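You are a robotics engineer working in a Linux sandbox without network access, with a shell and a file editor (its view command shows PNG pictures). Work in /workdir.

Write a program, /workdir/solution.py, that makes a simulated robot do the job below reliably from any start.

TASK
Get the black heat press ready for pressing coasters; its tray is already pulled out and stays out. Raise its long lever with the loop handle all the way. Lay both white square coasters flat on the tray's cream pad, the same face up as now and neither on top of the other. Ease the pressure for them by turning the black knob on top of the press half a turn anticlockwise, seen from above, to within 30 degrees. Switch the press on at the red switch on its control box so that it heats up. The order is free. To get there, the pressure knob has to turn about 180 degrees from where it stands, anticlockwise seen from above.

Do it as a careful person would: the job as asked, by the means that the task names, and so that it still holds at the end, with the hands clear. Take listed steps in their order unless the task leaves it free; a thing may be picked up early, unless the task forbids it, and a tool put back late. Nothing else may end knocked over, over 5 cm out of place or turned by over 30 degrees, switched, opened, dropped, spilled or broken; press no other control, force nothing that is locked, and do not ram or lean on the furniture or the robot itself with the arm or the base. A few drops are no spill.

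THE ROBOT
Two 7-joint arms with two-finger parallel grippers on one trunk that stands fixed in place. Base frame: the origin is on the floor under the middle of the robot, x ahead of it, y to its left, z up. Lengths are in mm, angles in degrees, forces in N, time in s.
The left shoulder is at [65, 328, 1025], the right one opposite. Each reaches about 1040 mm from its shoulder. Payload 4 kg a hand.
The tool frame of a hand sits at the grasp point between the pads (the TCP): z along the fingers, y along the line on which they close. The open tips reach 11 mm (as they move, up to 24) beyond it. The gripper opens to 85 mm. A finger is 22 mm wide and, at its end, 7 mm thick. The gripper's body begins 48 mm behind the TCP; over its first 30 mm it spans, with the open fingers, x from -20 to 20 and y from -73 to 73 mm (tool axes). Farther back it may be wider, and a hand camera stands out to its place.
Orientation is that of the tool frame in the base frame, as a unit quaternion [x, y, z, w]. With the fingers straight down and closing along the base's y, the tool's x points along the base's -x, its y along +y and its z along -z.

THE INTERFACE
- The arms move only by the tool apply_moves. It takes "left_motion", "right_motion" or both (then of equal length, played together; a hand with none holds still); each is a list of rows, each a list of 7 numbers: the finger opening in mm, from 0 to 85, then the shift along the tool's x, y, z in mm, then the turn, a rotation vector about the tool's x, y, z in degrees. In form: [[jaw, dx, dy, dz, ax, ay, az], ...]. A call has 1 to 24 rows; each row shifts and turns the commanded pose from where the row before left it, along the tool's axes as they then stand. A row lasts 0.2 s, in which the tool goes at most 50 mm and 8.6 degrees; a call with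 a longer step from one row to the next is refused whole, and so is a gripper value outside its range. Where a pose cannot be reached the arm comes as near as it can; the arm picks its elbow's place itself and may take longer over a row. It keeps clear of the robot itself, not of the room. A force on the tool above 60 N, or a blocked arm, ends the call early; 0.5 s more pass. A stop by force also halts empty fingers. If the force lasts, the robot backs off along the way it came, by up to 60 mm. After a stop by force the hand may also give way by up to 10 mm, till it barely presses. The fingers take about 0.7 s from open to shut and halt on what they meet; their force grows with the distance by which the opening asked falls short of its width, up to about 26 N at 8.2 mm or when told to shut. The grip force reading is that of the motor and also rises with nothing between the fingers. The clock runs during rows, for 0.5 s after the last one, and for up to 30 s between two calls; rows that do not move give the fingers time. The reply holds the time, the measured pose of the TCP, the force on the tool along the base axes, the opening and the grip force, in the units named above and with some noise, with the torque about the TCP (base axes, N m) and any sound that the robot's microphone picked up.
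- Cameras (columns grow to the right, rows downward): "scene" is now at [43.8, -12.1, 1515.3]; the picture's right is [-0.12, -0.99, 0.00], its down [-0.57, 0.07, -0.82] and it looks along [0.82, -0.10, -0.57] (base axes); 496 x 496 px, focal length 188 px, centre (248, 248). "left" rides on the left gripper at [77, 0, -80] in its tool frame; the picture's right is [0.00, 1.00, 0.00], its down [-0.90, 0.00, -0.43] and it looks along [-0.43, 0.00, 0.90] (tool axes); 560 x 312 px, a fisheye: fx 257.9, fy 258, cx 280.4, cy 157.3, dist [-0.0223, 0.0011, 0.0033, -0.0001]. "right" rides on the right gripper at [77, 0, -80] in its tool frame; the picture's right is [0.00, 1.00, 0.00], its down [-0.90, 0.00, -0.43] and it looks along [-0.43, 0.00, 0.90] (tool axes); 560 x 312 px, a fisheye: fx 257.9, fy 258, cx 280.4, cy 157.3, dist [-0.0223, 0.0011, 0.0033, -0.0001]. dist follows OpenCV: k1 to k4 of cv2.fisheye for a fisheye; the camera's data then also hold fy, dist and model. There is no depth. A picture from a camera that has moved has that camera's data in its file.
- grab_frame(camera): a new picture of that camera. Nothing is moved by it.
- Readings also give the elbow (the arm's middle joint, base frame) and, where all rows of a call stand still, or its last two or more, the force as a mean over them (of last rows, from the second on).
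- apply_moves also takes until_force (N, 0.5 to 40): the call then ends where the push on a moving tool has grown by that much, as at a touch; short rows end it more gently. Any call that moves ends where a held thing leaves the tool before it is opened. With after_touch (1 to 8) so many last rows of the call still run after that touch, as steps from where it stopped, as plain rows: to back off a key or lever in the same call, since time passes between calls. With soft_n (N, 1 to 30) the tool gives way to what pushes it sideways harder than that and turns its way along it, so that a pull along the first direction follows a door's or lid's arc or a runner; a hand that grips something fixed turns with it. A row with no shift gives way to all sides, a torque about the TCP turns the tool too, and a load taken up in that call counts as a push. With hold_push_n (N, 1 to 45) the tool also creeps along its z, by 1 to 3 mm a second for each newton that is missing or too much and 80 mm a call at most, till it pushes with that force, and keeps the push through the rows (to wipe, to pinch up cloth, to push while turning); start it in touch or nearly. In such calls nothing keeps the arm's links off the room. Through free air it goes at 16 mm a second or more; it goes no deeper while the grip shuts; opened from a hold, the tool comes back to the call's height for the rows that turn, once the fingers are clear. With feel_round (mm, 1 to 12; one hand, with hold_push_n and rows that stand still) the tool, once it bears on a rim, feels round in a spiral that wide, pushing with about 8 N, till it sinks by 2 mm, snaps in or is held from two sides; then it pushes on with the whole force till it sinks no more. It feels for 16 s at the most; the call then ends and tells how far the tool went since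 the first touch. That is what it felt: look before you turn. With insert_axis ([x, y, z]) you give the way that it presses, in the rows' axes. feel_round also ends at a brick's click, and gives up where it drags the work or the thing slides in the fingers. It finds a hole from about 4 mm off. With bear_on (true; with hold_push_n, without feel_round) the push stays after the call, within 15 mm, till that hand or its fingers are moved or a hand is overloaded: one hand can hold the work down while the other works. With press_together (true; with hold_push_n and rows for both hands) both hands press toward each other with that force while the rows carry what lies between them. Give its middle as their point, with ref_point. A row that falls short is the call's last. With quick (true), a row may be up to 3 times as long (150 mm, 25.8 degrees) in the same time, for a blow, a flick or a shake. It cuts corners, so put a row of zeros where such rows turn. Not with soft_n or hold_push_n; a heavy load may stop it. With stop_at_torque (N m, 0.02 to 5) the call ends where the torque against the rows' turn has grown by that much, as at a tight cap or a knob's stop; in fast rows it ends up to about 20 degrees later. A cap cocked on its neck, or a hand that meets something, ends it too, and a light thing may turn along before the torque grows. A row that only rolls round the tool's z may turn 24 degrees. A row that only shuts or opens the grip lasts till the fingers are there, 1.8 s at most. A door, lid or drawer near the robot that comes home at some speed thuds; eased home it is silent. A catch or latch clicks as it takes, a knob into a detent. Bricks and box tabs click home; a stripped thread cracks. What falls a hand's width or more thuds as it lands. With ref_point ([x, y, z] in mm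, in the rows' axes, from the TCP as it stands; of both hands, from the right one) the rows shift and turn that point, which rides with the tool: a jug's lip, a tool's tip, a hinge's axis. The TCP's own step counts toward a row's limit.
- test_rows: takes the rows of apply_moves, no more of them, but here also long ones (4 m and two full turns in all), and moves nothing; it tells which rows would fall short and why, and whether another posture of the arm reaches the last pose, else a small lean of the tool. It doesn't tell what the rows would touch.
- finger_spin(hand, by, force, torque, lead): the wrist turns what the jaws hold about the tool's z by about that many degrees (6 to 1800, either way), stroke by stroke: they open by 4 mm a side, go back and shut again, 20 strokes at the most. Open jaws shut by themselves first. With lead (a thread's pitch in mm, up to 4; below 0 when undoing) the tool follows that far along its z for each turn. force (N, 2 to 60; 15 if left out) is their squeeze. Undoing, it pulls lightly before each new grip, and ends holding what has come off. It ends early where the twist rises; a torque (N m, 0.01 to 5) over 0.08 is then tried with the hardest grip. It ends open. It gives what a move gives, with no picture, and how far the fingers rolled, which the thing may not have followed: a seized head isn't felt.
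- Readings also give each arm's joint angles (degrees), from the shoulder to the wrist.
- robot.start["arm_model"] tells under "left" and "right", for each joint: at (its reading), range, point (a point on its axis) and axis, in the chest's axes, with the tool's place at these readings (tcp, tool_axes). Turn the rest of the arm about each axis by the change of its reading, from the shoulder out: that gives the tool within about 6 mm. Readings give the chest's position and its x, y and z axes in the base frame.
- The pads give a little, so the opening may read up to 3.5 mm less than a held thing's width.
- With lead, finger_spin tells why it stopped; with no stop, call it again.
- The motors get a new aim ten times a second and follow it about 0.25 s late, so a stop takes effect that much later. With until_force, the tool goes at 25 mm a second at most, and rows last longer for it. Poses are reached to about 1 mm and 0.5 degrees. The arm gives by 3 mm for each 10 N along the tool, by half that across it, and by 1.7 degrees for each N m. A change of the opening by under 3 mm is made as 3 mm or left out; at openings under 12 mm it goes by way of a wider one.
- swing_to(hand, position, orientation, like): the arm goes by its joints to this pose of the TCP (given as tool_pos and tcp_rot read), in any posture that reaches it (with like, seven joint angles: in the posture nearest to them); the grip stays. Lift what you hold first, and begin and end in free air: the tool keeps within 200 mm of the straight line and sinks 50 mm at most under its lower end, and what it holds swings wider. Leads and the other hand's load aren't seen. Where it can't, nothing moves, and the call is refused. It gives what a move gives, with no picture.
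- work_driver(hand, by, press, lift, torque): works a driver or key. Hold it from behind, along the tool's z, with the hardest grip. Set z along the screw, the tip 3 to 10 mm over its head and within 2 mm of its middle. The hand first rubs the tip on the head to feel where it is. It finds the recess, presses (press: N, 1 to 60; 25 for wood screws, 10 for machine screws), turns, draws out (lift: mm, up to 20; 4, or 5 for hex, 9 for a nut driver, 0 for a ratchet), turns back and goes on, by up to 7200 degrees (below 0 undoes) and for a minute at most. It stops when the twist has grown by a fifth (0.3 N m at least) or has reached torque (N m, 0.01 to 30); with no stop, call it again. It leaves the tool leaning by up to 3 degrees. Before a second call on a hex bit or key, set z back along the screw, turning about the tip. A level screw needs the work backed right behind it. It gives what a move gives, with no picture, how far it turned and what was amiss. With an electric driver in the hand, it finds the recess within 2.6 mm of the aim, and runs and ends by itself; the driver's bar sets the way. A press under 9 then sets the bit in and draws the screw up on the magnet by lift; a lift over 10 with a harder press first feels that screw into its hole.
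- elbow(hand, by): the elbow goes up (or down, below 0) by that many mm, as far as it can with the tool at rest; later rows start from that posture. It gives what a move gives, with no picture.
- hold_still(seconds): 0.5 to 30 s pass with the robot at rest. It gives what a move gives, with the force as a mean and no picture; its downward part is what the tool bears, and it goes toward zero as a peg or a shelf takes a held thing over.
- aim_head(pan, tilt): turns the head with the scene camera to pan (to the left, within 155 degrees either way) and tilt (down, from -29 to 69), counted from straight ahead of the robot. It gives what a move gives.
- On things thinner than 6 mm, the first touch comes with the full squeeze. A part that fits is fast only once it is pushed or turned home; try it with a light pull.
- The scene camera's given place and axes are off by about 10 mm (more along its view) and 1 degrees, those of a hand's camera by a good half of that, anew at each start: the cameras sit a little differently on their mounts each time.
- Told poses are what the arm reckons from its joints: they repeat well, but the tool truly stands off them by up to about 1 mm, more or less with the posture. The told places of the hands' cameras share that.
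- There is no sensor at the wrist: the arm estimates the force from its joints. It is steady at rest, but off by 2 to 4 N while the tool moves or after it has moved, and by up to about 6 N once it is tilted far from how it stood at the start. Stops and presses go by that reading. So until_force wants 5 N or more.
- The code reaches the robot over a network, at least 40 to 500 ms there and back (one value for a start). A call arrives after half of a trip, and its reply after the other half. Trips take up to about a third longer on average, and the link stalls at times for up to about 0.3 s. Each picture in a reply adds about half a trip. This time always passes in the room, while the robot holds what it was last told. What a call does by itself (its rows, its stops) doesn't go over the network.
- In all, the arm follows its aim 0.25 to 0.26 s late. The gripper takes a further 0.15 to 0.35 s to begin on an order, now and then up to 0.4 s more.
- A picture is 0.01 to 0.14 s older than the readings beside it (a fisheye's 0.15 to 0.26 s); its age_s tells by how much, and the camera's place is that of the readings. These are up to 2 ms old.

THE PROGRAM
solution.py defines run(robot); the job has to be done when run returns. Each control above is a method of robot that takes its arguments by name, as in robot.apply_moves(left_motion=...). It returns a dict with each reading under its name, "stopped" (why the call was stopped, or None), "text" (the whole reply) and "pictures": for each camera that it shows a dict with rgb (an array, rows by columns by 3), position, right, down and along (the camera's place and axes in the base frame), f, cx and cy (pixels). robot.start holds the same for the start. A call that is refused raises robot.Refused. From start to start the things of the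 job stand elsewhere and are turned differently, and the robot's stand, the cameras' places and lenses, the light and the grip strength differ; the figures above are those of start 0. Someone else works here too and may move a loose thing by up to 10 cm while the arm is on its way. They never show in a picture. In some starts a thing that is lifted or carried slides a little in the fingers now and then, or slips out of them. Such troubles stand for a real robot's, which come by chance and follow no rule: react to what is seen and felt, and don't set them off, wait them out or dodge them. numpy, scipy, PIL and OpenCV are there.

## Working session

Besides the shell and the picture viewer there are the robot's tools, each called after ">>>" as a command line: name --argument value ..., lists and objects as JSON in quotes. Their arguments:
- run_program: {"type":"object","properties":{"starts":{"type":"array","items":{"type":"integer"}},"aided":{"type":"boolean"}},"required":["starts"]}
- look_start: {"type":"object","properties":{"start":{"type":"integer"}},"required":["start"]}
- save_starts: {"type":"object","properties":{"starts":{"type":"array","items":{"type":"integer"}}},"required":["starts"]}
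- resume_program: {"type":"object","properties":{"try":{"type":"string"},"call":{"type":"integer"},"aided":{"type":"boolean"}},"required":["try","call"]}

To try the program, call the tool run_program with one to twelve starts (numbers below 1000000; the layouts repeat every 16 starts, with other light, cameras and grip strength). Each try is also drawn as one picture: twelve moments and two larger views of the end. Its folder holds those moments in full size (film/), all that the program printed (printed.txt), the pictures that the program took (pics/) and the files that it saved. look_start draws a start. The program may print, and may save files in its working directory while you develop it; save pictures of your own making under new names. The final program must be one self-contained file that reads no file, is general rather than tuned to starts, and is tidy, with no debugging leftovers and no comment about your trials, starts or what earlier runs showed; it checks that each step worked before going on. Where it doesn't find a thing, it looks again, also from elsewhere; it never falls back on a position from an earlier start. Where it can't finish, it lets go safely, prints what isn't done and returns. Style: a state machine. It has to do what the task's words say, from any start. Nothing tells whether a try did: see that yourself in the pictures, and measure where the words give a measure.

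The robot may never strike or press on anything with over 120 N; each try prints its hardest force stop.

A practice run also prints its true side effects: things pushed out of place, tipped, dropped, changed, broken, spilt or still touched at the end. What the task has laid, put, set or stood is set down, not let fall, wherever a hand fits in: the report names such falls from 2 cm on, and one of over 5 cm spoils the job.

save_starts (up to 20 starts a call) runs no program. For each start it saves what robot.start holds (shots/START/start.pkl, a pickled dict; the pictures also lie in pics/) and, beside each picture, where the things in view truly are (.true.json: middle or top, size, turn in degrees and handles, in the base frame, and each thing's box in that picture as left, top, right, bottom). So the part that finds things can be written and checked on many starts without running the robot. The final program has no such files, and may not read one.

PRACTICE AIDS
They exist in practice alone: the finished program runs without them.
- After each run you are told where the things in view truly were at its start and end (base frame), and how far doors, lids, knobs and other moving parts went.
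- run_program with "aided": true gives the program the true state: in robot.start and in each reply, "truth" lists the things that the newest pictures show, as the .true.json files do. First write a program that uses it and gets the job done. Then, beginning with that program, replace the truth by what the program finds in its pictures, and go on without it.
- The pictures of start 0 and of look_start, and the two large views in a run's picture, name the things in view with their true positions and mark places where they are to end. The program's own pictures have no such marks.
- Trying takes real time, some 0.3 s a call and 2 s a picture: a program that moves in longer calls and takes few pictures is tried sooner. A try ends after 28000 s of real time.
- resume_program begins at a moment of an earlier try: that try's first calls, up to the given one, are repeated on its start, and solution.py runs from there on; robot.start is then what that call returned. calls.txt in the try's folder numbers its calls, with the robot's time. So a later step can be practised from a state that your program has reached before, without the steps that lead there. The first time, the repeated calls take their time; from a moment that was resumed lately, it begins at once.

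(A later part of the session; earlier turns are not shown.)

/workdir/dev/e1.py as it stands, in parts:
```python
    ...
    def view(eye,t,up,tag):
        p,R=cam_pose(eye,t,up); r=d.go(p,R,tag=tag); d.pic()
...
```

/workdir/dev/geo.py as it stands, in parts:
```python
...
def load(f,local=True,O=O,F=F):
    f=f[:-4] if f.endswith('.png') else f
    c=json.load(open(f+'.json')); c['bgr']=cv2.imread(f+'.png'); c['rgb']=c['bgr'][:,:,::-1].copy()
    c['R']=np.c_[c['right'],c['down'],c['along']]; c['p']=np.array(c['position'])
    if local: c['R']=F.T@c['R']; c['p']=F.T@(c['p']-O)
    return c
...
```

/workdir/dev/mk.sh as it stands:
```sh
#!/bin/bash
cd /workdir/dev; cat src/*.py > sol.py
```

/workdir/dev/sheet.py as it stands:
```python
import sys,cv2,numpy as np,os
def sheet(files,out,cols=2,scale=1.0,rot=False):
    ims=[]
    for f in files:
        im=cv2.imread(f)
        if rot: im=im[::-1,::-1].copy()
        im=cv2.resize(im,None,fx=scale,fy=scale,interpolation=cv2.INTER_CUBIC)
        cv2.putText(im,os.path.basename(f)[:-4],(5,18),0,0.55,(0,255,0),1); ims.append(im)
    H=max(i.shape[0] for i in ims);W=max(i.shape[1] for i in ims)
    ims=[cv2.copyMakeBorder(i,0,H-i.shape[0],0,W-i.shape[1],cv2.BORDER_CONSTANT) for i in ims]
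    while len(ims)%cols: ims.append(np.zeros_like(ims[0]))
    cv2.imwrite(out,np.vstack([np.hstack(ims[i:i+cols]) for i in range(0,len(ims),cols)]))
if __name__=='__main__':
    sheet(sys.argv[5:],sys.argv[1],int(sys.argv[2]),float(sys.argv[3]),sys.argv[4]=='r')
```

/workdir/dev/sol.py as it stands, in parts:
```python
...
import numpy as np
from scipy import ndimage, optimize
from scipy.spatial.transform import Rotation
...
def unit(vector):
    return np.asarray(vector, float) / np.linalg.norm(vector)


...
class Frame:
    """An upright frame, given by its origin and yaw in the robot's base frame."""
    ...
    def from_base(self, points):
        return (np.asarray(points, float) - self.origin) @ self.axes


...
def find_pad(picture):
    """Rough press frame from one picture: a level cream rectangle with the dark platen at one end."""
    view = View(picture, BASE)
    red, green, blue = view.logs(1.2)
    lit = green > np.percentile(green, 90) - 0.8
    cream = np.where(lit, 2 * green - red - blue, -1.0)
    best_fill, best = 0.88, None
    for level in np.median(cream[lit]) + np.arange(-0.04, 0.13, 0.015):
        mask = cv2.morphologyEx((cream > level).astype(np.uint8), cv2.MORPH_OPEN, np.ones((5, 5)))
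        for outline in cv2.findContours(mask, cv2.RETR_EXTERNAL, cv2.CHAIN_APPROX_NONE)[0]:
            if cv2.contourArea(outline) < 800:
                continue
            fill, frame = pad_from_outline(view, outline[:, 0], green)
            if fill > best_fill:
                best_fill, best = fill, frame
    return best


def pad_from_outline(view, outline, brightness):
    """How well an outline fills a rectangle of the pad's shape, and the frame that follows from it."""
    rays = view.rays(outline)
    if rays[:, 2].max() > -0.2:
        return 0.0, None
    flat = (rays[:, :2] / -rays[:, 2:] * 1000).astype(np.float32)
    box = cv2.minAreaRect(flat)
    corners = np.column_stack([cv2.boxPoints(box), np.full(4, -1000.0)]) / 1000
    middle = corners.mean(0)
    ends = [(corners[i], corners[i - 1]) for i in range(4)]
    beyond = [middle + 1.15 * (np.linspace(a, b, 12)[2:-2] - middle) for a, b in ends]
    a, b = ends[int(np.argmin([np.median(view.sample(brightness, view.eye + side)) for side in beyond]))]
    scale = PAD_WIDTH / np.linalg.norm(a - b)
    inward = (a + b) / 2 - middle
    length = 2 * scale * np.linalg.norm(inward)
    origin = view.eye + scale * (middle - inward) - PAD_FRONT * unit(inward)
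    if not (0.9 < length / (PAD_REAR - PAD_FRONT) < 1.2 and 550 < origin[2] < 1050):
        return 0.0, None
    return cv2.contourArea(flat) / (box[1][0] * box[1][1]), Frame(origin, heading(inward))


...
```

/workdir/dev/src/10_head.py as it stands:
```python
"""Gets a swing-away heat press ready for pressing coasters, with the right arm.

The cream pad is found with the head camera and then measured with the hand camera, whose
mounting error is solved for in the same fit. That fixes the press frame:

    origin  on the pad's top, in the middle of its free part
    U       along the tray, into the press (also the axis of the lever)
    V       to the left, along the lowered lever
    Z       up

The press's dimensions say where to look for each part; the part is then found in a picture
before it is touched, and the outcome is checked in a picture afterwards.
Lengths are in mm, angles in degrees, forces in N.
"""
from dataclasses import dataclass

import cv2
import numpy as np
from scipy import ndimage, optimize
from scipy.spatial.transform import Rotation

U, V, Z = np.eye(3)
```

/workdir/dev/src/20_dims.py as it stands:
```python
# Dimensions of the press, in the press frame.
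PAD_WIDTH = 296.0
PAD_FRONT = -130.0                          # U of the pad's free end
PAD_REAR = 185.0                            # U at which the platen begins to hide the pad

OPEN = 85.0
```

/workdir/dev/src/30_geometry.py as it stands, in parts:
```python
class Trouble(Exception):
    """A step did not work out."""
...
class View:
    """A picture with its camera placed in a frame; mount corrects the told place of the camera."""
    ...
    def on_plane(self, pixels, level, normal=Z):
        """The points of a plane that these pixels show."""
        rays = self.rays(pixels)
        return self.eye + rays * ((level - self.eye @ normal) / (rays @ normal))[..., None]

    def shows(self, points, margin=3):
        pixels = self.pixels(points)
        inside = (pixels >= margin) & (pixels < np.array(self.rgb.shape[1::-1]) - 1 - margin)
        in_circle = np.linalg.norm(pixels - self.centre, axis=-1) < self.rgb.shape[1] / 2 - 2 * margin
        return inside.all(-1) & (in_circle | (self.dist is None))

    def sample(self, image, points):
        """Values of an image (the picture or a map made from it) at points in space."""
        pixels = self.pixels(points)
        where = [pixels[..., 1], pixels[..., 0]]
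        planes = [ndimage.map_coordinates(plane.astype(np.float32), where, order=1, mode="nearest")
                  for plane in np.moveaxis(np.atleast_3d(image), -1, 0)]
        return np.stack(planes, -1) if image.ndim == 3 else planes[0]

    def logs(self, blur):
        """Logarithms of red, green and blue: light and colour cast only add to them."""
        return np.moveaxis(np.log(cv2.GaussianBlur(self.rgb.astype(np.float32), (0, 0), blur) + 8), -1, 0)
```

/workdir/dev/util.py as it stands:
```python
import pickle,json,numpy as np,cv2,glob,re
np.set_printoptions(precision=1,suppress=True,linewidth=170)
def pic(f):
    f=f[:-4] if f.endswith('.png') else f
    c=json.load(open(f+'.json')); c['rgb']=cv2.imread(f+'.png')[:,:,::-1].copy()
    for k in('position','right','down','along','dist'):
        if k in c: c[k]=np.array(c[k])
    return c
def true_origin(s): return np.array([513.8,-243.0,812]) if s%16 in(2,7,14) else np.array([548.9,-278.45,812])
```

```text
truly, at the start (base frame, mm): heat press lever middle [704.0, 98.0, 1115.0], turned to -0.0 degrees (shut 0.0, open 75.0); blank coaster middle [518.0, 110.0, 722.0], turned -141.0 degrees; heat press pad top [549.0, -278.0, 812.0], turned -45.0 degrees; blank coaster middle [580.0, 0.0, 722.0], turned -45.0 degrees; pressure knob middle [969.0, -170.0, 1145.0], turned to -0.0 degrees (shut -270.0, open 270.0); red power switch middle [839.0, -292.0, 937.0], turned to -0.0 degrees (shut 0.0, open 22.0); pearl vinyl roll middle [545.0, 401.0, 1018.0], turned -45.0 degrees; roll end cap middle [413.0, 269.0, 908.0], turned -45.0 degrees; opal vinyl roll middle [582.0, 365.0, 1021.0], turned -45.0 degrees; pale vinyl roll middle [541.0, 398.0, 965.0], turned -45.0 degrees; roll end cap middle [451.0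, 233.0, 909.0], turned -45.0 degrees; bronze vinyl roll middle [577.0, 361.0, 965.0], turned -45.0 degrees; glitter gold vinyl roll middle [529.0, 385.0, 908.0], turned -45.0 degrees; satin black vinyl roll middle [634.0, 302.0, 1027.0], turned -45.0 degrees; roll end cap middle [555.0, 140.0, 1027.0], turned -45.0 degrees; glitter purple vinyl roll middle [567.0, 350.0, 909.0], turned -45.0 degrees
truly, at the end (base frame, mm): heat press lever middle [704.0, 98.0, 1115.0], turned to -0.0 degrees (shut 0.0, open 75.0); blank coaster middle [518.0, 110.0, 722.0], turned -141.0 degrees; heat press pad top [549.0, -278.0, 812.0], turned -45.0 degrees; blank coaster middle [580.0, 0.0, 722.0], turned -45.0 degrees; pressure knob middle [969.0, -170.0, 1145.0], turned to -0.0 degrees (shut -270.0, open 270.0); red power switch middle [839.0, -292.0, 937.0], turned to -0.0 degrees (shut 0.0, open 22.0); heat press cord middle [806.0, -425.0, 1026.0]; heat press start key middle [815.0, -224.0, 979.0], slid to -0.0 (shut 0.0, open 2.0); heat press plus key middle [834.0, -205.0, 979.0], slid to -0.0 (shut 0.0, open 2.0); heat press minus key middle [852.0, -187.0, 979.0], slid to -0.0 (shut 0.0, open 2.0); heat press mode key middle [870.0, -169.0, 979.0], slid to -0.0 (shut 0.0, open 2.0); pearl vinyl roll middle [545.0, 401.0, 1018.0], turned -45.0 degrees; heater lead middle [779.0, -129.0, 881.0]; roll end cap middle [413.0, 269.0, 908.0], turned -45.0 degrees; opal vinyl roll middle [582.0, 365.0, 1021.0], turned -45.0 degrees; heat press middle [877.0, -79.0, 914.0], turned -45.0 degrees
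truly, parts that move: heat press lever turns from 0 (shut) to 75 (open) degrees: -0 at the start, -0 to -0 on the way, -0 at the end; pressure knob turns from -270 (shut) to 270 (open) degrees: -0 at the start, -0 to -0 on the way, -0 at the end; red power switch turns from 0 (shut) to 22 (open) degrees: -0 at the start, -0 to -0 on the way, -0 at the end; heat press tray slides from 0 (shut) to 310 (open) mm: 310 at the start, 310 to 310 on the way, 310 at the end; heat press start key slides from 0 (shut) to 2 (open) mm: -0 at the start, -0 to -0 on the way, -0 at the end; heat press plus key slides from 0 (shut) to 2 (open) mm: -0 at the start, -0 to -0 on the way, -0 at the end; toggle link turns from -3 (shut) to 140 (open) degrees: -0 at the start, -0 to -0 on the way, -0 at the end; heat press swing arm turns from 0 (shut) to 46 (open) degrees: -0 at the start, -0 to -0 on the way, -0 at the end
v1 7.3 [ 29.7  45.  299.4] [-30.3, 34.7, -75.5, 71.8, 32.5, 87.2, 97.0] [-333.7   77.6  561.9] []
v 10.8 [-19.9   0.  130.6] [-34.9, 55.4, -83.9, 88.1, 55.3, 85.9, 164.8] [-332.7  -32.9  457. ] []
v 14.3 [-19.8 -14.9 109.8] [-31.8, 47.3, -65.6, 87.9, 44.4, 74.0, 94.5] [-320.9    7.7  503.1] []
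v 17.9 [-60.5 -30.3 219.6] [-36.9, 28.8, -52.4, 83.0, 20.0, 75.0, 29.1] [-362.7  109.2  584.1] []
v 20.0 [-45.2  -0.1  95.2] [-60.7, 44.1, -72.6, 116.7, 43.6, 30.0, 12.1] [-470.3   31.4  519. ] []
v 22.2 [ 50.2  -0.5 190.3] [-61.4, 47.1, -80.6, 113.3, 40.9, 18.3, 12.8] [-478.8   17.3  504. ] []
via 25.7 [ 60.3 100.5 200.4] [-34.4, 43.4, -89.4, 98.5, 53.2, 65.8, 61.0] [-341.8   25.1  523.2] []
niche 28.0 [164.4 245.   84.7] [8.1, 58.3, -69.0, 75.1, 53.6, 80.7, 55.3] [-104.4   87.5  439. ] []
niche 29.7 [150.2 239.6  10.6] [2.0, 59.2, -66.2, 95.2, 66.9, 59.8, 42.0] [-127.5   57.   432.9] []
via 32.1 [130.9 200.1 219.5] [-22.2, 40.1, -88.1, 101.6, 60.5, 56.1, 48.2] [-290.4   57.3  539. ] []
lever 38.3 [229.6 205.5 312.1] [-21.5, 75.5, -96.8, 126.5, 166.2, 60.9, -8.7] [-231.7  -69.1  323.9] []
via 40.9 [200.1 149.8 401.1] [-36.2, 54.2, -111.3, 105.7, 100.3, 43.7, 5.1] [-344.8  -29.2  464.1] []
knob 45.5 [ 328.3 -171.4  380.1] [-9.5, 56.4, -74.8, 58.8, 113.3, 52.9, -65.9] [-188.9   19.3  450.9] []
via 47.8 [200.  -80.3 399.8] [-31.9, 42.8, -88.2, 82.5, 89.9, 52.8, -27.1] [-329.8   30.2  525.9] []
disp 49.9 [ 80.  -79.5 217.2] [-49.4, 48.4, -82.5, 119.5, 125.6, 44.3, -25.3] [-417.9   -2.2  496.9] []
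sw 52.2 [  99.9 -200.5  140.7] [-59.4, 79.4, -76.2, 97.4, 164.6, 2.8, 6.0] [-494.3  -91.3  296.1] []

start 27: the program ran to its end; ended at 54 s after 29 calls; force stops 0; side effects: press lever was not taken as far as it goes; picture: runs/015_start27/film.png
truly, at the start (base frame, mm): heat press lever middle [704.0, 98.0, 1115.0], turned to -0.0 degrees (shut 0.0, open 75.0); blank coaster middle [509.0, 78.0, 722.0], turned -45.0 degrees; heat press pad top [549.0, -279.0, 812.0], turned -45.0 degrees; blank coaster middle [617.0, 33.0, 722.0], turned -45.0 degrees; pressure knob middle [969.0, -170.0, 1145.0], turned to -0.0 degrees (shut -270.0, open 270.0); red power switch middle [839.0, -292.0, 937.0], turned to -0.0 degrees (shut 0.0, open 22.0); pearl vinyl roll middle [545.0, 401.0, 1018.0], turned -45.0 degrees; roll end cap middle [413.0, 269.0, 908.0], turned -45.0 degrees; opal vinyl roll middle [582.0, 365.0, 1021.0], turned -45.0 degrees; pale vinyl roll middle [541.0, 398.0, 965.0], turned -45.0 degrees; roll end cap middle [451.0, 233.0, 909.0], turned -45.0 degrees; bronze vinyl roll middle [577.0, 361.0, 965.0], turned -45.0 degrees; glitter gold vinyl roll middle [529.0, 385.0, 908.0], turned -45.0 degrees; satin black vinyl roll middle [634.0, 302.0, 1027.0], turned -45.0 degrees; roll end cap middle [555.0, 140.0, 1027.0], turned -45.0 degrees; glitter purple vinyl roll middle [567.0, 350.0, 909.0], turned -45.0 degrees
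truly, at the end (base frame, mm): heat press lever middle [704.0, 98.0, 1115.0], turned to -0.0 degrees (shut 0.0, open 75.0); blank coaster middle [509.0, 78.0, 722.0], turned -45.0 degrees; heat press pad top [549.0, -279.0, 812.0], turned -45.0 degrees; blank coaster middle [617.0, 33.0, 722.0], turned -45.0 degrees; pressure knob middle [969.0, -170.0, 1145.0], turned to -0.0 degrees (shut -270.0, open 270.0); red power switch middle [839.0, -292.0, 937.0], turned to -0.0 degrees (shut 0.0, open 22.0); heat press cord middle [806.0, -425.0, 1026.0]; heat press start key middle [815.0, -224.0, 979.0], slid to -0.0 (shut 0.0, open 2.0); heat press plus key middle [833.0, -205.0, 979.0], slid to -0.0 (shut 0.0, open 2.0); heat press minus key middle [852.0, -187.0, 979.0], slid to -0.0 (shut 0.0, open 2.0); pearl vinyl roll middle [545.0, 401.0, 1018.0], turned -45.0 degrees; heat press mode key middle [870.0, -169.0, 979.0], slid to -0.0 (shut 0.0, open 2.0); heater lead middle [779.0, -130.0, 881.0]; roll end cap middle [413.0, 269.0, 908.0], turned -45.0 degrees; opal vinyl roll middle [582.0, 365.0, 1021.0], turned -45.0 degrees; heat press middle [876.0, -79.0, 914.0], turned -45.0 degrees
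truly, parts that move: heat press lever turns from 0 (shut) to 75 (open) degrees: -0 at the start, -0 to -0 on the way, -0 at the end; pressure knob turns from -270 (shut) to 270 (open) degrees: -0 at the start, -0 to -0 on the way, -0 at the end; red power switch turns from 0 (shut) to 22 (open) degrees: -0 at the start, -0 to -0 on the way, -0 at the end; heat press tray slides from 0 (shut) to 310 (open) mm: 310 at the start, 310 to 310 on the way, 310 at the end; heat press start key slides from 0 (shut) to 2 (open) mm: -0 at the start, -0 to -0 on the way, -0 at the end; heat press plus key slides from 0 (shut) to 2 (open) mm: -0 at the start, -0 to -0 on the way, -0 at the end; toggle link turns from -3 (shut) to 140 (open) degrees: -0 at the start, -0 to -0 on the way, -0 at the end; heat press swing arm turns from 0 (shut) to 46 (open) degrees: -0 at the start, -0 to -0 on the way, -0 at the end
v1 7.3 [ 30.3  44.7 299.7] [-30.3, 34.5, -75.1, 71.6, 32.2, 87.1, 97.2] [-333.7   78.9  562.9] []
v 10.8 [-20.2   0.1 130.6] [-34.8, 55.5, -83.6, 87.7, 55.0, 86.1, 165.0] [-332.1  -32.1  457. ] []
v 14.3 [-19.6 -14.8 109.8] [-32.2, 47.6, -66.1, 88.0, 44.6, 73.9, 94.9] [-323.3    7.   501. ] []
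v 18.0 [-60.9 -30.3 219.5] [-36.7, 28.0, -51.4, 83.7, 19.5, 74.1, 29.6] [-362.8  114.6  587. ] []
v 20.1 [-45.5   1.   95.1] [-60.9, 44.0, -72.5, 116.5, 42.3, 30.1, 13.4] [-471.3   32.2  519. ] []
v 22.3 [ 50.8   0.  189.7] [-61.4, 47.1, -80.5, 113.0, 39.6, 18.5, 14.1] [-478.2   17.9  504. ] []
via 25.8 [ 59.3  99.7 200.2] [-35.0, 43.4, -90.0, 99.2, 53.9, 65.5, 60.7] [-344.4   24.9  523. ] []
niche 27.9 [165.2 246.   84.7] [8.5, 58.2, -68.5, 74.7, 53.2, 80.8, 55.7] [-103.2   90.4  440. ] []
niche 29.7 [149.9 239.6  10.2] [1.9, 59.1, -66.0, 95.2, 66.4, 59.8, 42.3] [-126.9   57.6  434.1] []
via 32.3 [129.8 200.1 219.7] [-22.9, 39.8, -88.2, 102.2, 60.5, 55.4, 48.1] [-293.9   58.   540.1] []
lever 38.5 [229.9 205.4 312.7] [-21.6, 76.2, -97.5, 126.4, 165.7, 60.8, -7.7] [-231.4  -71.1  318.8] []
via 41.0 [199.8 150.2 400.8] [-35.5, 55.9, -112.7, 106.1, 101.7, 45.7, 5.5] [-338.6  -35.7  452.9] []
knob 45.6 [ 328.2 -171.9  379.8] [-9.7, 56.2, -74.4, 58.9, 112.7, 52.4, -65.4] [-189.6   20.   452. ] []
via 49.1 [199.5 -80.9 400.5] [-31.9, 42.8, -88.3, 82.2, 89.5, 53.1, -26.4] [-330.4   30.8  526.1] []
disp 51.3 [ 79.2 -79.2 218.3] [-50.1, 48.5, -82.9, 119.5, 125.6, 43.7, -24.7] [-420.7   -1.9  496.2] []
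sw 53.6 [  99.9 -200.2  139.6] [-59.4, 79.3, -76.1, 97.5, 160.5, 3.1, 9.7] [-493.7  -90.4  296.8] []

start 28: the program ran to its end; ended at 57 s after 28 calls; force stops 0; side effects: press lever was not taken as far as it goes; picture: runs/015_start28/film.png
truly, at the start (base frame, mm): heat press lever middle [704.0, 98.0, 1115.0], turned to -0.0 degrees (shut 0.0, open 75.0); blank coaster middle [523.0, 107.0, 722.0], turned 50.0 degrees; heat press pad top [549.0, -279.0, 812.0], turned -45.0 degrees; blank coaster middle [633.0, 46.0, 722.0], turned 39.0 degrees; pressure knob middle [969.0, -170.0, 1145.0], turned to -0.0 degrees (shut -270.0, open 270.0); red power switch middle [839.0, -292.0, 937.0], turned to -0.0 degrees (shut 0.0, open 22.0); pearl vinyl roll middle [545.0, 401.0, 1018.0], turned -45.0 degrees; roll end cap middle [413.0, 269.0, 908.0], turned -45.0 degrees; opal vinyl roll middle [582.0, 365.0, 1021.0], turned -45.0 degrees; pale vinyl roll middle [541.0, 398.0, 965.0], turned -45.0 degrees; roll end cap middle [451.0, 233.0, 909.0], turned -45.0 degrees; bronze vinyl roll middle [577.0, 361.0, 965.0], turned -45.0 degrees; glitter gold vinyl roll middle [529.0, 385.0, 908.0], turned -45.0 degrees; satin black vinyl roll middle [634.0, 302.0, 1027.0], turned -45.0 degrees; roll end cap middle [555.0, 140.0, 1027.0], turned -45.0 degrees; glitter purple vinyl roll middle [567.0, 350.0, 909.0], turned -45.0 degrees
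truly, at the end (base frame, mm): heat press lever middle [704.0, 98.0, 1115.0], turned to -0.0 degrees (shut 0.0, open 75.0); blank coaster middle [523.0, 107.0, 722.0], turned 50.0 degrees; heat press pad top [549.0, -279.0, 812.0], turned -45.0 degrees; blank coaster middle [633.0, 46.0, 722.0], turned 39.0 degrees; pressure knob middle [969.0, -170.0, 1145.0], turned to -0.0 degrees (shut -270.0, open 270.0); red power switch middle [839.0, -292.0, 937.0], turned to -0.0 degrees (shut 0.0, open 22.0); heat press cord middle [806.0, -425.0, 1026.0]; heat press start key middle [815.0, -224.0, 979.0], slid to -0.0 (shut 0.0, open 2.0); heat press plus key middle [833.0, -205.0, 979.0], slid to -0.0 (shut 0.0, open 2.0); heat press minus key middle [852.0, -187.0, 979.0], slid to -0.0 (shut 0.0, open 2.0); pearl vinyl roll middle [545.0, 401.0, 1018.0], turned -45.0 degrees; heat press mode key middle [870.0, -169.0, 979.0], slid to -0.0 (shut 0.0, open 2.0); roll end cap middle [413.0, 269.0, 908.0], turned -45.0 degrees; heater lead middle [779.0, -130.0, 881.0]; opal vinyl roll middle [582.0, 365.0, 1021.0], turned -45.0 degrees; pale vinyl roll middle [541.0, 398.0, 965.0], turned -45.0 degrees
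truly, parts that move: heat press lever turns from 0 (shut) to 75 (open) degrees: -0 at the start, -0 to -0 on the way, -0 at the end; pressure knob turns from -270 (shut) to 270 (open) degrees: -0 at the start, -0 to -0 on the way, -0 at the end; red power switch turns from 0 (shut) to 22 (open) degrees: -0 at the start, -0 to -0 on the way, -0 at the end; heat press tray slides from 0 (shut) to 310 (open) mm: 310 at the start, 310 to 310 on the way, 310 at the end; heat press start key slides from 0 (shut) to 2 (open) mm: -0 at the start, -0 to -0 on the way, -0 at the end; heat press plus key slides from 0 (shut) to 2 (open) mm: -0 at the start, -0 to -0 on the way, -0 at the end; tray runners slides from -2 (shut) to 160 (open) mm: 155 at the start, 155 to 155 on the way, 155 at the end; toggle link turns from -3 (shut) to 140 (open) degrees: -0 at the start, -0 to -0 on the way, -0 at the end
v1 7.4 [ 29.7  45.  300.1] [-30.7, 34.4, -75.3, 72.0, 32.1, 86.8, 97.3] [-334.4   79.8  562.9] []
v 11.2 [-20.5   0.1 130.1] [-35.2, 55.4, -83.7, 88.2, 55.1, 85.7, 165.1] [-333.4  -32.   456.9] []
v 14.9 [-19.6 -15.2 110.9] [-31.7, 47.6, -66.0, 87.2, 44.5, 74.9, 94.8] [-320.3    6.9  501. ] []
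v 19.0 [-60.6 -30.1 219.4] [-36.7, 28.1, -51.6, 83.7, 19.7, 74.1, 29.5] [-361.8  114.1  586.1] []
v 21.4 [-44.9   0.7  94.7] [-60.9, 44.2, -72.6, 116.6, 43.1, 30.1, 12.6] [-470.5   31.2  519. ] []
v 23.8 [ 49.4  -0.2 191.6] [-62.1, 47.5, -81.1, 113.5, 40.6, 18.1, 13.8] [-481.6   17.1  502. ] []
via 27.6 [ 60.3 100.3 199.6] [-34.7, 43.6, -89.8, 98.9, 53.8, 65.7, 60.5] [-342.3   24.6  521.9] []
niche 30.1 [165.4 245.6  85.3] [8.1, 58.8, -69.7, 74.6, 54.0, 81.5, 55.3] [-102.4   87.   436.1] []
niche 32.1 [149.7 239.3  10.2] [1.8, 59.2, -66.1, 95.2, 66.6, 59.9, 42.2] [-126.9   56.5  433.1] []
via 35.0 [130.3 200.7 220.2] [-22.5, 39.5, -87.8, 101.9, 60.1, 55.6, 48.4] [-292.3   61.   542. ] []
lever 41.3 [229.7 204.9 313.1] [-21.1, 78.9, -100.5, 126.3, 163.6, 61.8, -2.8] [-226.4  -72.9  299.9] []
via 44.0 [199.6 149.9 399.9] [-31.9, 62.4, -118.5, 106.6, 105.2, 54.7, 7.3] [-311.4  -56.6  413. ] []
knob 48.8 [ 328.2 -171.8  379.9] [-9.7, 56.3, -74.4, 59.2, 113.3, 52.6, -66.1] [-189.7   19.8  451.9] []
via 51.4 [200.  -79.3 400.1] [-32.0, 42.8, -88.4, 82.4, 89.5, 52.9, -26.8] [-330.2   30.8  526.1] []
disp 53.8 [ 80.5 -79.6 218.1] [-50.0, 48.7, -82.9, 119.4, 125.6, 43.8, -24.7] [-419.9   -3.1  495.1] []
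sw 56.4 [  98.4 -200.6  139.7] [-59.6, 79.5, -76.3, 97.6, 164.1, 3.1, 6.5] [-495.1  -90.1  295. ] []
```

```bash
cd /workdir/dev; ls ../runs/015_start16/pics | grep png | tr '\n' ' '; cat > t.py <<'E'
from util import *
import sol,time
for s in range(56):
    f=sol.find_pad(pic(f'/workdir/shots/{s}/pics/000_scene'))
    T=sol.Frame(true_origin(s),44.6)
    if abs(f.yaw-44.6)>2 or np.abs(T.from_base(f.origin)).max()>45: print(s,T.from_base(f.origin),f.yaw-44.6)
E
python3 t.py; python3 sheet.py a.png 3 1 n $(for s in 16 17 19 20 21 22 23 24 25 26 27 28; do ls ../runs/015_start$s/pics/*right.png | sed -n 2p; done)
```

```text
000_left.png 000_right.png 000_scene.png 003_right.png 005_right.png 008_right.png 010_right.png 013_right.png 015_right.png 019_right.png 021_right.png 026_right.png 030_right.png 035_right.png 037_right.png 20 [ 25.3 -27.7 -68.1] -0.5027060688712055
26 [16.6  7.6 59.4] 0.877567683723349
34 [69.9 23.8 22.5] -179.26996389018683
36 [ 25.  -50.5 -26.1] -0.23296771618854706
44 [-4.9  6.7 50.6] 0.6877073588922329
54 [-1.1 18.7 48.1] -0.4716450375129213
```

View /workdir/dev/a.png

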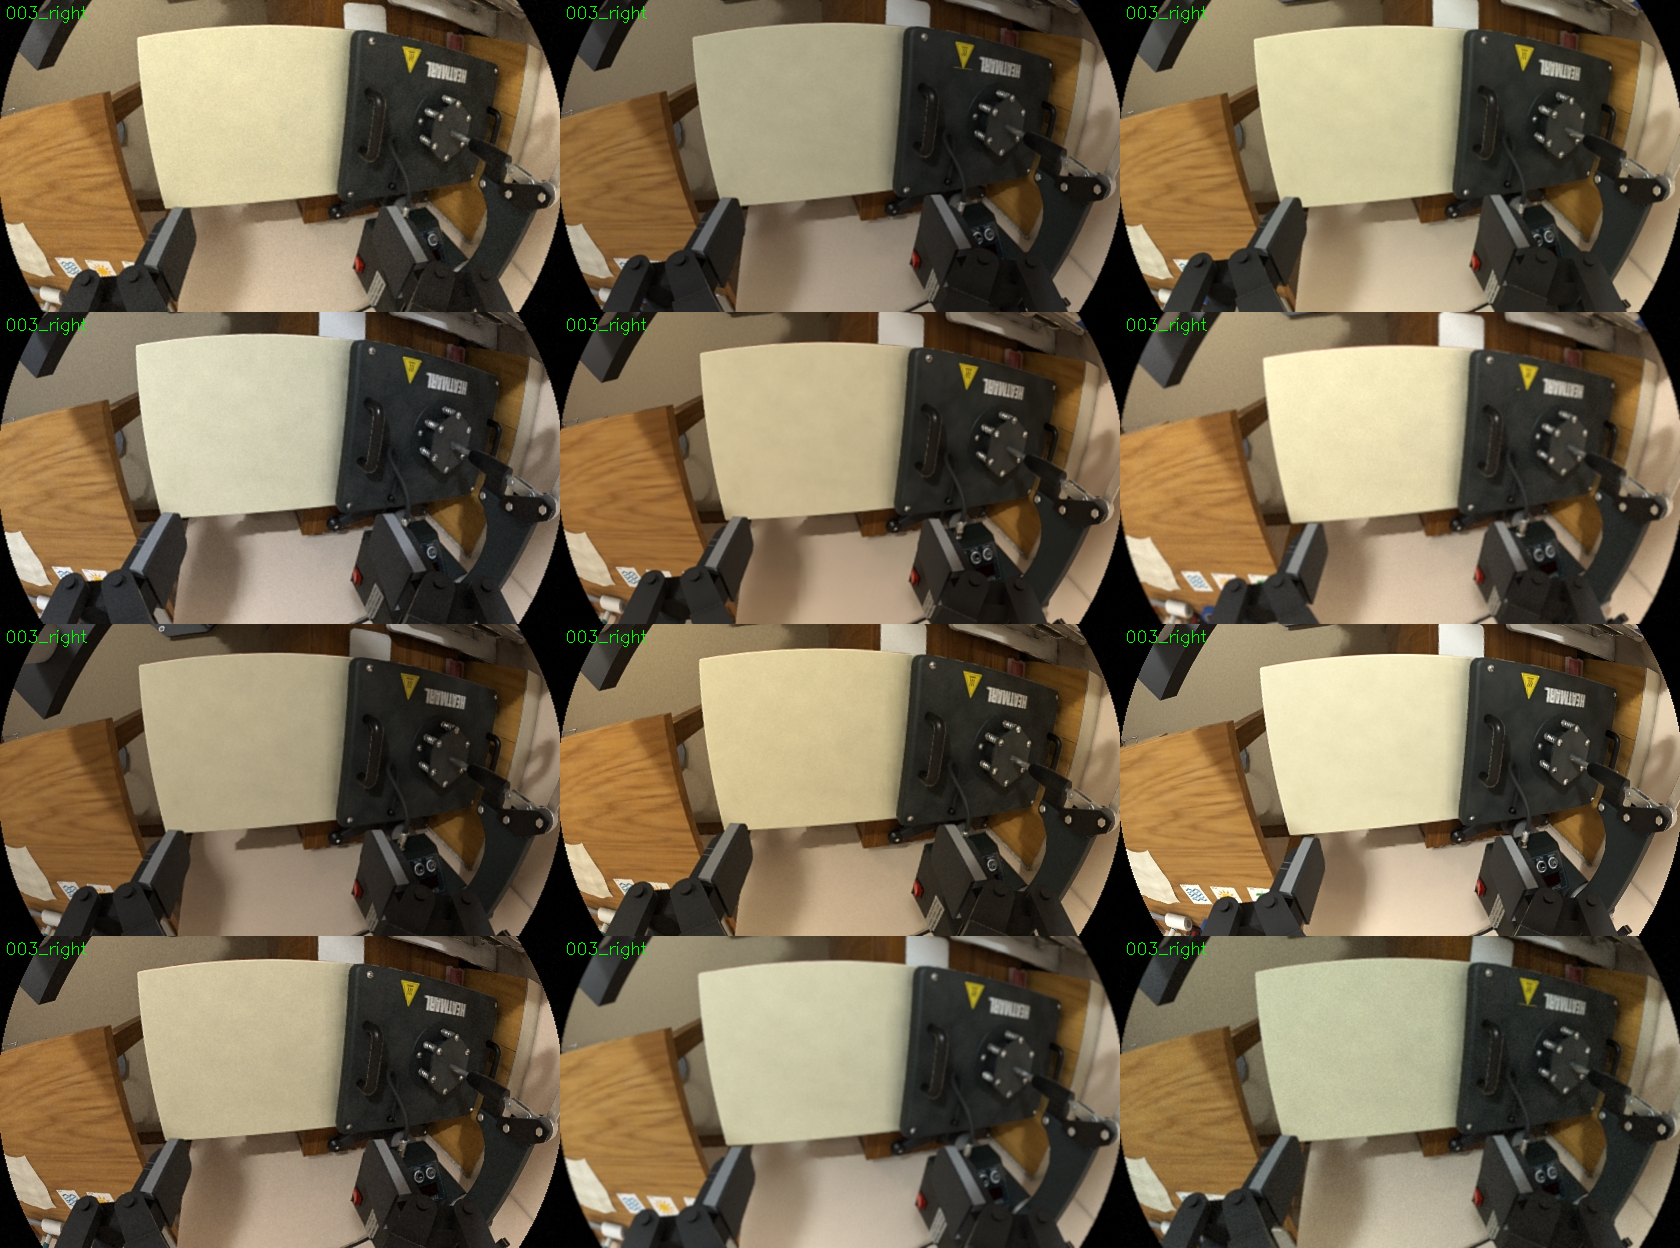

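```bash
cd /workdir/dev; python3 - <<'E'
s=open('src/40_pad.py').read()
s=s.replace('''    beyond = [middle + 1.15 * (np.linspace(a, b, 12)[2:-2] - middle) for a, b in ends]
    a, b = ends[int(np.argmin([np.median(view.sample(brightness, view.eye + side)) for side in beyond]))]
''','''    spread = np.linspace(1.1, 1.7, 7)[:, None, None]
    beyond = [middle + spread * (np.linspace(a, b, 12)[3:-3] - middle) for a, b in ends]
    a, b = ends[int(np.argmin([np.median(view.sample(redness, view.eye + side)) for side in beyond]))]
''').replace("def pad_from_outline(view, outline, brightness)","def pad_from_outline(view, outline, redness)").replace("outline[:, 0], green)","outline[:, 0], red)")
s+='''

def pad_edge_pixels(view, reach):
    """Pixels on the pad's three free edges, each with its edge's outward direction and offset."""
    red, green, blue = view.logs(0.8)
    padness = green + 1.5 * (2 * green - red - blue)
    half = PAD_WIDTH / 2
    found = []
    for outward, level, along, first, last in ((-U, -PAD_FRONT, V, -half, half),
                                               (V, half, U, PAD_FRONT, PAD_REAR),
                                               (-V, half, U, PAD_FRONT, PAD_REAR)):
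        for place in np.linspace(first + 15 + reach / 2, last - 15 - reach / 2, 16):
            spot = outward * level + along * place
            pixel_size = 1 / np.linalg.norm(view.pixels(spot + outward) - view.pixels(spot))
            line = spot + np.arange(-reach - 3 * pixel_size, reach + 3 * pixel_size, pixel_size / 4)[:, None] * outward
            line = line[view.shows(line)]
            if len(line) < 24:
                continue
            strip = line + np.linspace(-6, 6, 7)[:, None, None] * along
            profile = view.sample(padness, strip).mean(0)
            fall = profile[:-12] - profile[12:]
            peaks = signal.find_peaks(fall, height=0.12, prominence=0.05)[0]
            if len(peaks):
                around = slice(peaks[0], peaks[0] + 13)
                weight = np.abs(np.gradient(view.sample(view.rgb, strip[:, around]).mean(0), axis=0)).sum(1) ** 2
                found.append([*view.pixels(weight @ line[around] / weight.sum()), *outward, level, pixel_size])
    return np.array(found).reshape(-1, 7)


def measure_pad(pictures, frame, mount, reaches):
    """Press frame and camera mount that best explain the pad's edges in hand-camera pictures."""
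    def misfit(guess):
        trial, parts = Frame(guess[:3], guess[3]), [0.3 * guess[4:] / MOUNT_SPREAD]
        for picture, edge in zip(pictures, edges):
            points = View(picture, trial, guess[4:]).on_plane(edge[:, :2], 0.0)
            parts.append(((points * edge[:, 2:5]).sum(1) - edge[:, 5]) / edge[:, 6])
        return np.concatenate(parts)

    for reach in reaches:
        edges = [pad_edge_pixels(View(picture, frame, mount), reach) for picture in pictures]
        guess = np.r_[frame.origin, frame.yaw, mount]
        for loss, scale in (("soft_l1", 2.0), ("cauchy", 0.6)):
            fit = optimize.least_squares(misfit, guess, loss=loss, f_scale=scale, x_scale="jac")
            guess = fit.x
        frame, mount = Frame(guess[:3], guess[3]), guess[4:]
    fitting = np.vstack(edges)[np.abs(fit.fun[6:]) < 1.5, 2:5]
    if min((fitting @ outward > 0).sum() for outward in (-U, V, -V)) < 4 * len(pictures):
        raise Trouble("the pad's edges are not where the pad was expected")
    return frame, mount
'''
open('src/40_pad.py','w').write(s)
s=open('src/10_head.py').read().replace("import ndimage, optimize","import ndimage, optimize, signal"); open('src/10_head.py','w').write(s)
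s=open('src/30_geometry.py').read()
s=s.replace('''        pixels = self.pixels(points)
        inside = (pixels >= margin) & (pixels < np.array(self.rgb.shape[1::-1]) - 1 - margin)
        in_circle = np.linalg.norm(pixels - self.centre, axis=-1) < self.rgb.shape[1] / 2 - 2 * margin
        return inside.all(-1) & (in_circle | (self.dist is None))
''','''        """Whether a hand camera has these points in its picture, clear of the open fingers."""
        pixels = self.pixels(points)
        height, width = self.rgb.shape[:2]
        inside = ((pixels >= margin) & (pixels < np.array([width, height]) - 1 - margin)).all(-1)
        inside &= np.linalg.norm(pixels - self.centre, axis=-1) < width / 2 - 2 * margin
        local = (np.asarray(points, float) - self.eye) @ self.axes
        past_tips = local[..., 1] < FINGERS_BELOW * local[..., 2]
        return inside & (past_tips | (np.abs(local[..., 0]) < FINGERS_BESIDE * local[..., 2]))
''')
open('src/30_geometry.py','w').write(s)
E
cat >> src/20_dims.py <<'E'
MOUNT_SPREAD = np.array([5, 5, 5, 0.6, 0.6, 0.6])
FINGERS_BELOW = 0.14
FINGERS_BESIDE = 0.24
E
./mk.sh; cat >> util.py <<'E'
def pics(run,cam='right'): return [pic(f) for f in sorted(glob.glob(f'/workdir/runs/{run}/pics/*_{cam}.png'))]
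RUNS=[16,17,19,20,21,22,23,24,25,26,27,28]
E
cat > t.py <<'E'
from util import *
import sol,time
E=[]
for s in range(56):
    f=sol.find_pad(pic(f'/workdir/shots/{s}/pics/000_scene'))
    if abs(f.yaw-44.6)>2: print('flip',s)
for s in RUNS:
    P=pics(f'015_start{s}')[1:7]; T=sol.Frame(true_origin(s),44.6); t=time.time()
    f=sol.find_pad(pic(f'/workdir/shots/{s}/pics/000_scene')); e0=T.from_base(f.origin)
    f,m=sol.measure_pad(P[:1],f,np.zeros(6),(70,20)); e1=T.from_base(f.origin)
    f,m=sol.measure_pad(P,f,np.zeros(6),(25,8,4)); E.append([*T.from_base(f.origin),f.yaw])
    print(s,e0,e1,T.from_base(f.origin),round(f.yaw,2),m.round(2).tolist(),round(time.time()-t,1))
    pickle.dump((f.origin,f.yaw,m),open(f'cal{s}.pkl','wb'))
print(np.mean(E,0).round(2).tolist(),np.std(E,0).round(2).tolist())
E
python3 t.py
```

```text
16 [-5.2  3.8 27.4] [-0.3  4.5 -0.5] [ 2.   0.1 -2. ] 44.48 [-3.58, -0.69, 3.12, -0.24, 0.73, 0.1] 0.7
17 [ 8.6  4.2 35.6] [-6.6  8.  -6.7] [ 1.8  0.1 -1.6] 44.58 [2.76, 4.81, 0.45, 0.0, 0.87, 0.84] 0.7
19 [  8.6 -15.8  14.3] [-5.1  6.9 -7.5] [ 1.8 -0.  -2.1] 44.48 [2.95, 5.42, -1.06, 0.54, 0.81, 0.59] 0.7
20 [ 25.3 -27.7 -68.1] [-4.1  8.8  0.7] [ 1.6  0.6 -2.1] 44.65 [0.27, 3.05, 6.5, 0.05, 0.54, -0.44] 0.7
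21 [ 9.   1.  11.3] [-4.7 -1.2 -9.7] [ 1.1  0.2 -2. ] 44.47 [1.44, -0.1, -7.03, 0.52, 0.39, -0.56] 0.7
22 [-2.7  9.6 24.8] [  1.9  -9.9 -14.1] [ 1.3  0.3 -1.2] 44.62 [-2.53, -3.31, -16.05, 0.44, -0.09, 0.44] 0.7
23 [ 1.7 18.4 43.7] [-6.8  2.2 -6.4] [ 2.1  0.6 -3.2] 44.61 [3.35, 0.4, -0.64, 0.44, 0.04, 0.05] 0.7
24 [-7.2  9.2 34.1] [-1.3  6.7 -1.6] [ 1.5  0.2 -2.9] 44.37 [-1.81, 3.66, 4.36, 0.29, 0.33, -0.41] 0.7
25 [20.9 10.7 29.6] [ 3.1 -4.2 -6.1] [ 1.4  0.7 -3.1] 44.61 [-3.53, -5.0, -4.73, -0.12, 0.02, 0.5] 0.7
26 [16.6  7.6 59.4] [-3.7  2.3 -6.1] [ 1.3  0.7 -1.7] 44.52 [1.89, -0.7, -2.24, -0.79, 0.21, -0.1] 0.7
27 [  1.7 -19.1 -23.7] [-1.9  5.1  1.6] [ 3.9 -1.  -2.5] 44.45 [-1.81, -2.8, 6.42, -0.41, 0.26, 0.01] 0.7
28 [-4.8 -7.3 26.5] [-7.4  7.3 -3.5] [ 2.3 -0.4 -2.1] 44.4 [4.73, 3.05, 2.85, -0.26, -0.08, 0.16] 0.7
[1.83, 0.18, -2.21, 44.52] [0.71, 0.47, 0.58, 0.09]
```

```bash
cd /workdir/dev; cat > t.py <<'E'
from util import *
import sol,time
for W in(294,296,298,300):
  sol.PAD_WIDTH=W; E=[];C=[]
  for s in RUNS:
    P=pics(f'015_start{s}')[1:7]; T=sol.Frame(true_origin(s),44.6)
    o,y,m=pickle.load(open(f'cal{s}.pkl','rb'))
    f,m=sol.measure_pad(P,sol.Frame(o,y),m,(8,4)); E.append([*T.from_base(f.origin),f.yaw,*m])
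    r=[]
    for p in P:
        v=sol.View(p,f,m); e=sol.pad_edge_pixels(v,4); x=((v.on_plane(e[:,:2],0.)*e[:,2:5]).sum(1)-e[:,5])
        r.append([np.median(x[e[:,2:5]@d>0]) if (e[:,2:5]@d>0).sum()>2 else np.nan for d in(-sol.U,sol.V,-sol.V)])
    C.append(r)
  print(W,np.mean(E,0).round(2).tolist(),np.std(E,0).round(2).tolist()[:4],np.sqrt(np.nanmean(np.square(C))).round(2))
  if W==298: print(np.nanmean(C,0).round(2).tolist())
E
python3 t.py 2>/dev/null
```

```text
294 [2.36, 0.23, -0.7, 44.56, -0.24, 1.05, -0.57, 0.06, 0.42, 0.07] [0.69, 0.48, 0.62, 0.09] 0.28
296 [1.84, 0.18, -2.22, 44.52, 0.35, 0.65, -0.67, 0.04, 0.34, 0.1] [0.7, 0.47, 0.58, 0.09] 0.3
298 [1.29, 0.09, -3.56, 44.49, 0.85, 0.22, -0.91, 0.01, 0.27, 0.1] [0.71, 0.47, 0.54, 0.09] 0.45
[[0.12, -0.43, -0.41], [-0.02, 0.27, -0.1], [0.08, nan, 0.6], [-0.28, -0.26, -0.98], [0.06, -0.06, 0.4], [nan, 0.63, -0.61]]
300 [0.74, -0.0, -4.82, 44.47, 1.27, -0.27, -1.18, -0.04, 0.21, 0.08] [0.71, 0.47, 0.57, 0.11] 0.66
```

```bash
cd /workdir/dev; sed -i 's/^PAD_WIDTH = 296.0/PAD_WIDTH = 294.0/; s/^PAD_FRONT = -130.0 /PAD_FRONT = -127.5 /' src/20_dims.py; ./mk.sh; cat > t.py <<'E'
from util import *
import sol,time
for s in RUNS:
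    P=pics(f'015_start{s}')[1:7]
    o,y,m=pickle.load(open(f'cal{s}.pkl','rb'))
    f,m=sol.measure_pad(P,sol.Frame(o,y),m,(8,4)); pickle.dump((f.origin,f.yaw,m),open(f'cal{s}.pkl','wb'))
E
python3 t.py; mkdir -p cal; mv cal*.pkl cal/; cat >> util.py <<'E'
def views(s):
    import sol
    o,y,m=pickle.load(open(f'/workdir/dev/cal/cal{s}.pkl','rb'))
    return [sol.View(p,sol.Frame(o,y),m) for p in pics(f'015_start{s}')]
E
python3 sheet.py a.png 3 1 n $(for s in 16 25 28; do ls ../runs/015_start$s/pics/*right.png | sed -n '8,9p;12p'; done) $(ls ../runs/011_start0/pics/*right.png | tail -n 2) $(ls ../runs/015_start28/pics/*right.png | tail -n 1)
```

```text
(no output)
```

View /workdir/dev/a.png

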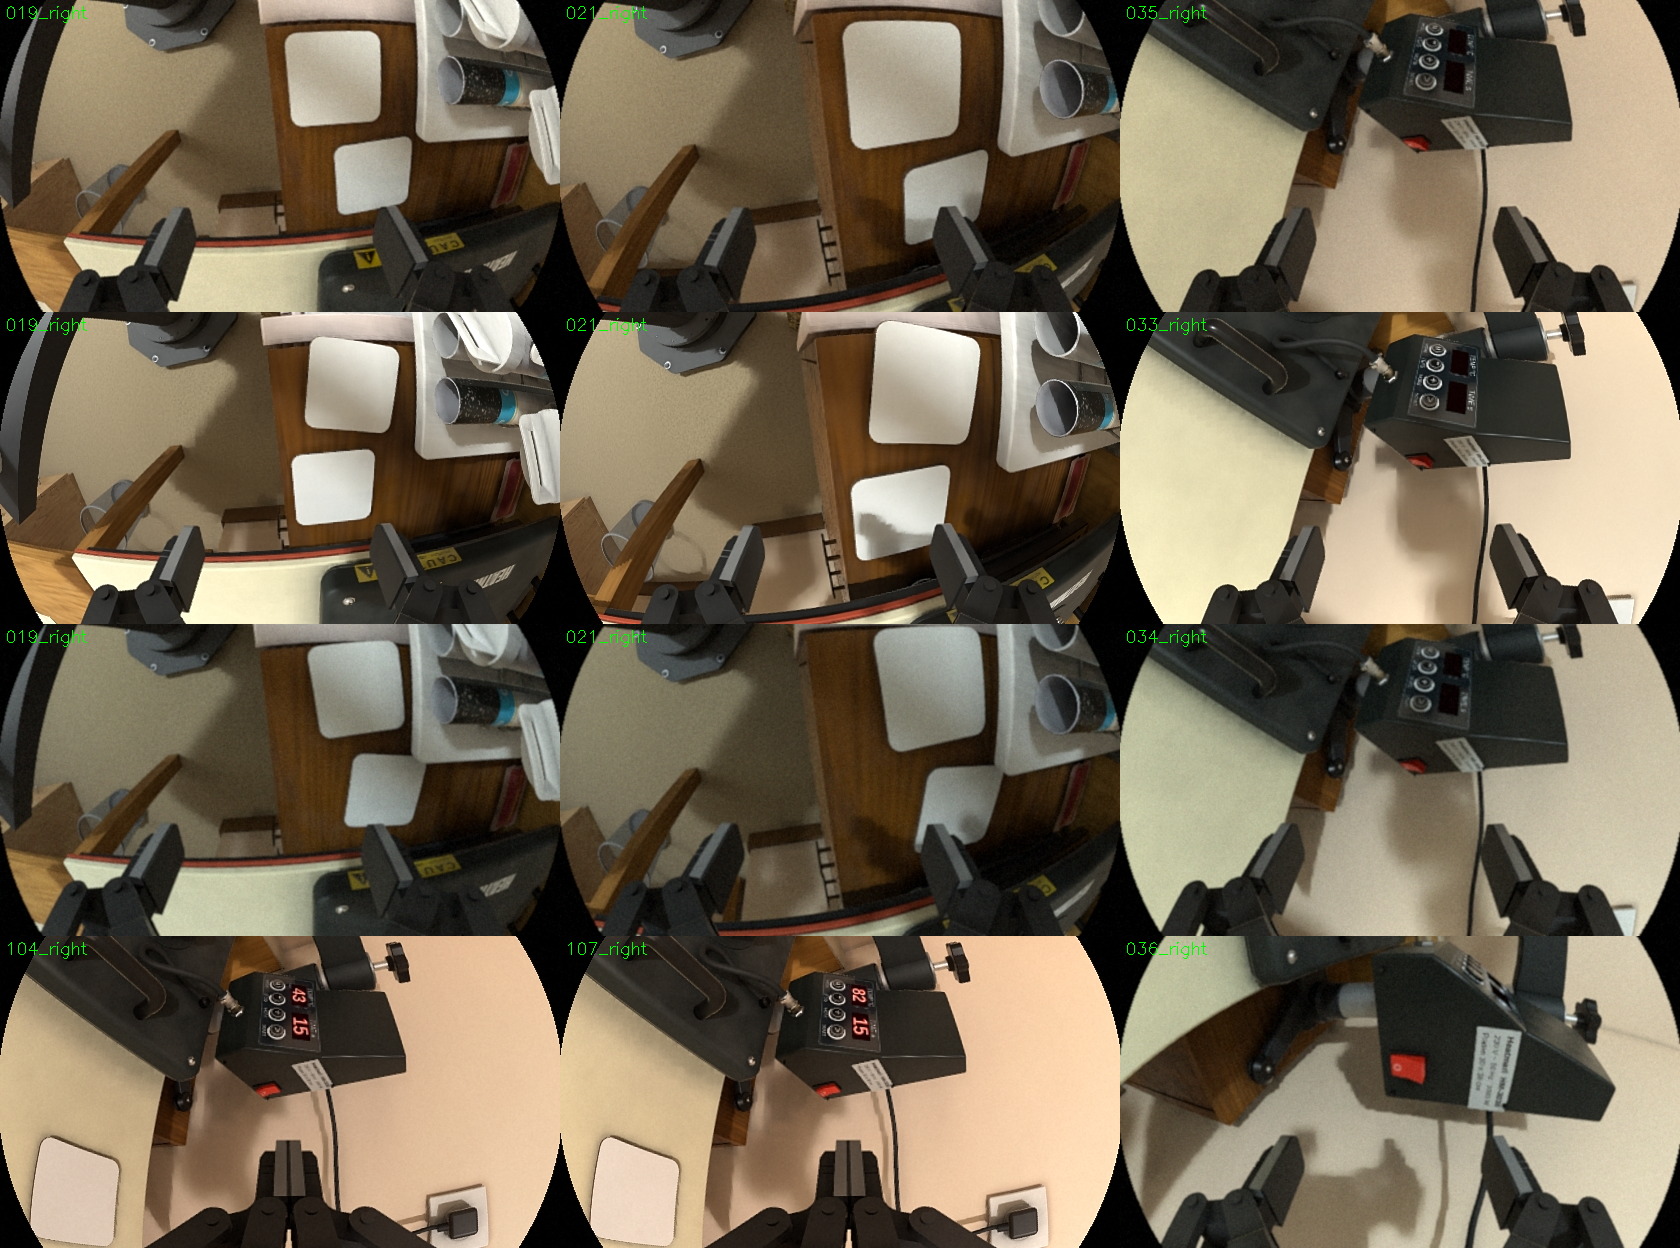

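```bash
cd /workdir/dev; cat > t.py <<'E'
from util import *
import sol
from sol import U,V,Z
def ortho(v,c,a,b,ra,rb,s):
    A,B=np.meshgrid(np.arange(-ra,ra,s),np.arange(-rb,rb,s),indexing='ij')
    im=v.sample(v.rgb,np.array(c)+A[...,None]*a+B[...,None]*b).astype(np.uint8)[:,:,::-1].copy()
    h,w=im.shape[:2]; im[h//2,::4]=(0,255,0); im[::4,w//2]=(0,255,0); return im
R=[]
for s in (16,25,28,22):
    W=views(s)
    ims=[ortho(W[7],(250,230,-92),-U,-V,150,150,1),ortho(W[9],(325,190,307),-Z,-V,100,100,2/3),ortho(W[10],(375,-218,346),-U,-V,50,50,1/3),ortho(W[12],(193,-214,125),-Z,-V,30,30,.2),ortho(W[11],(258,-165,195),-sol.unit([0,-.6,.8]),U,75,75,.5)]
    R.append(np.hstack([i[:300,:300] for i in ims]))
cv2.imwrite('a.png',np.vstack(R))
E
python3 t.py
```

```text
(no output)
```

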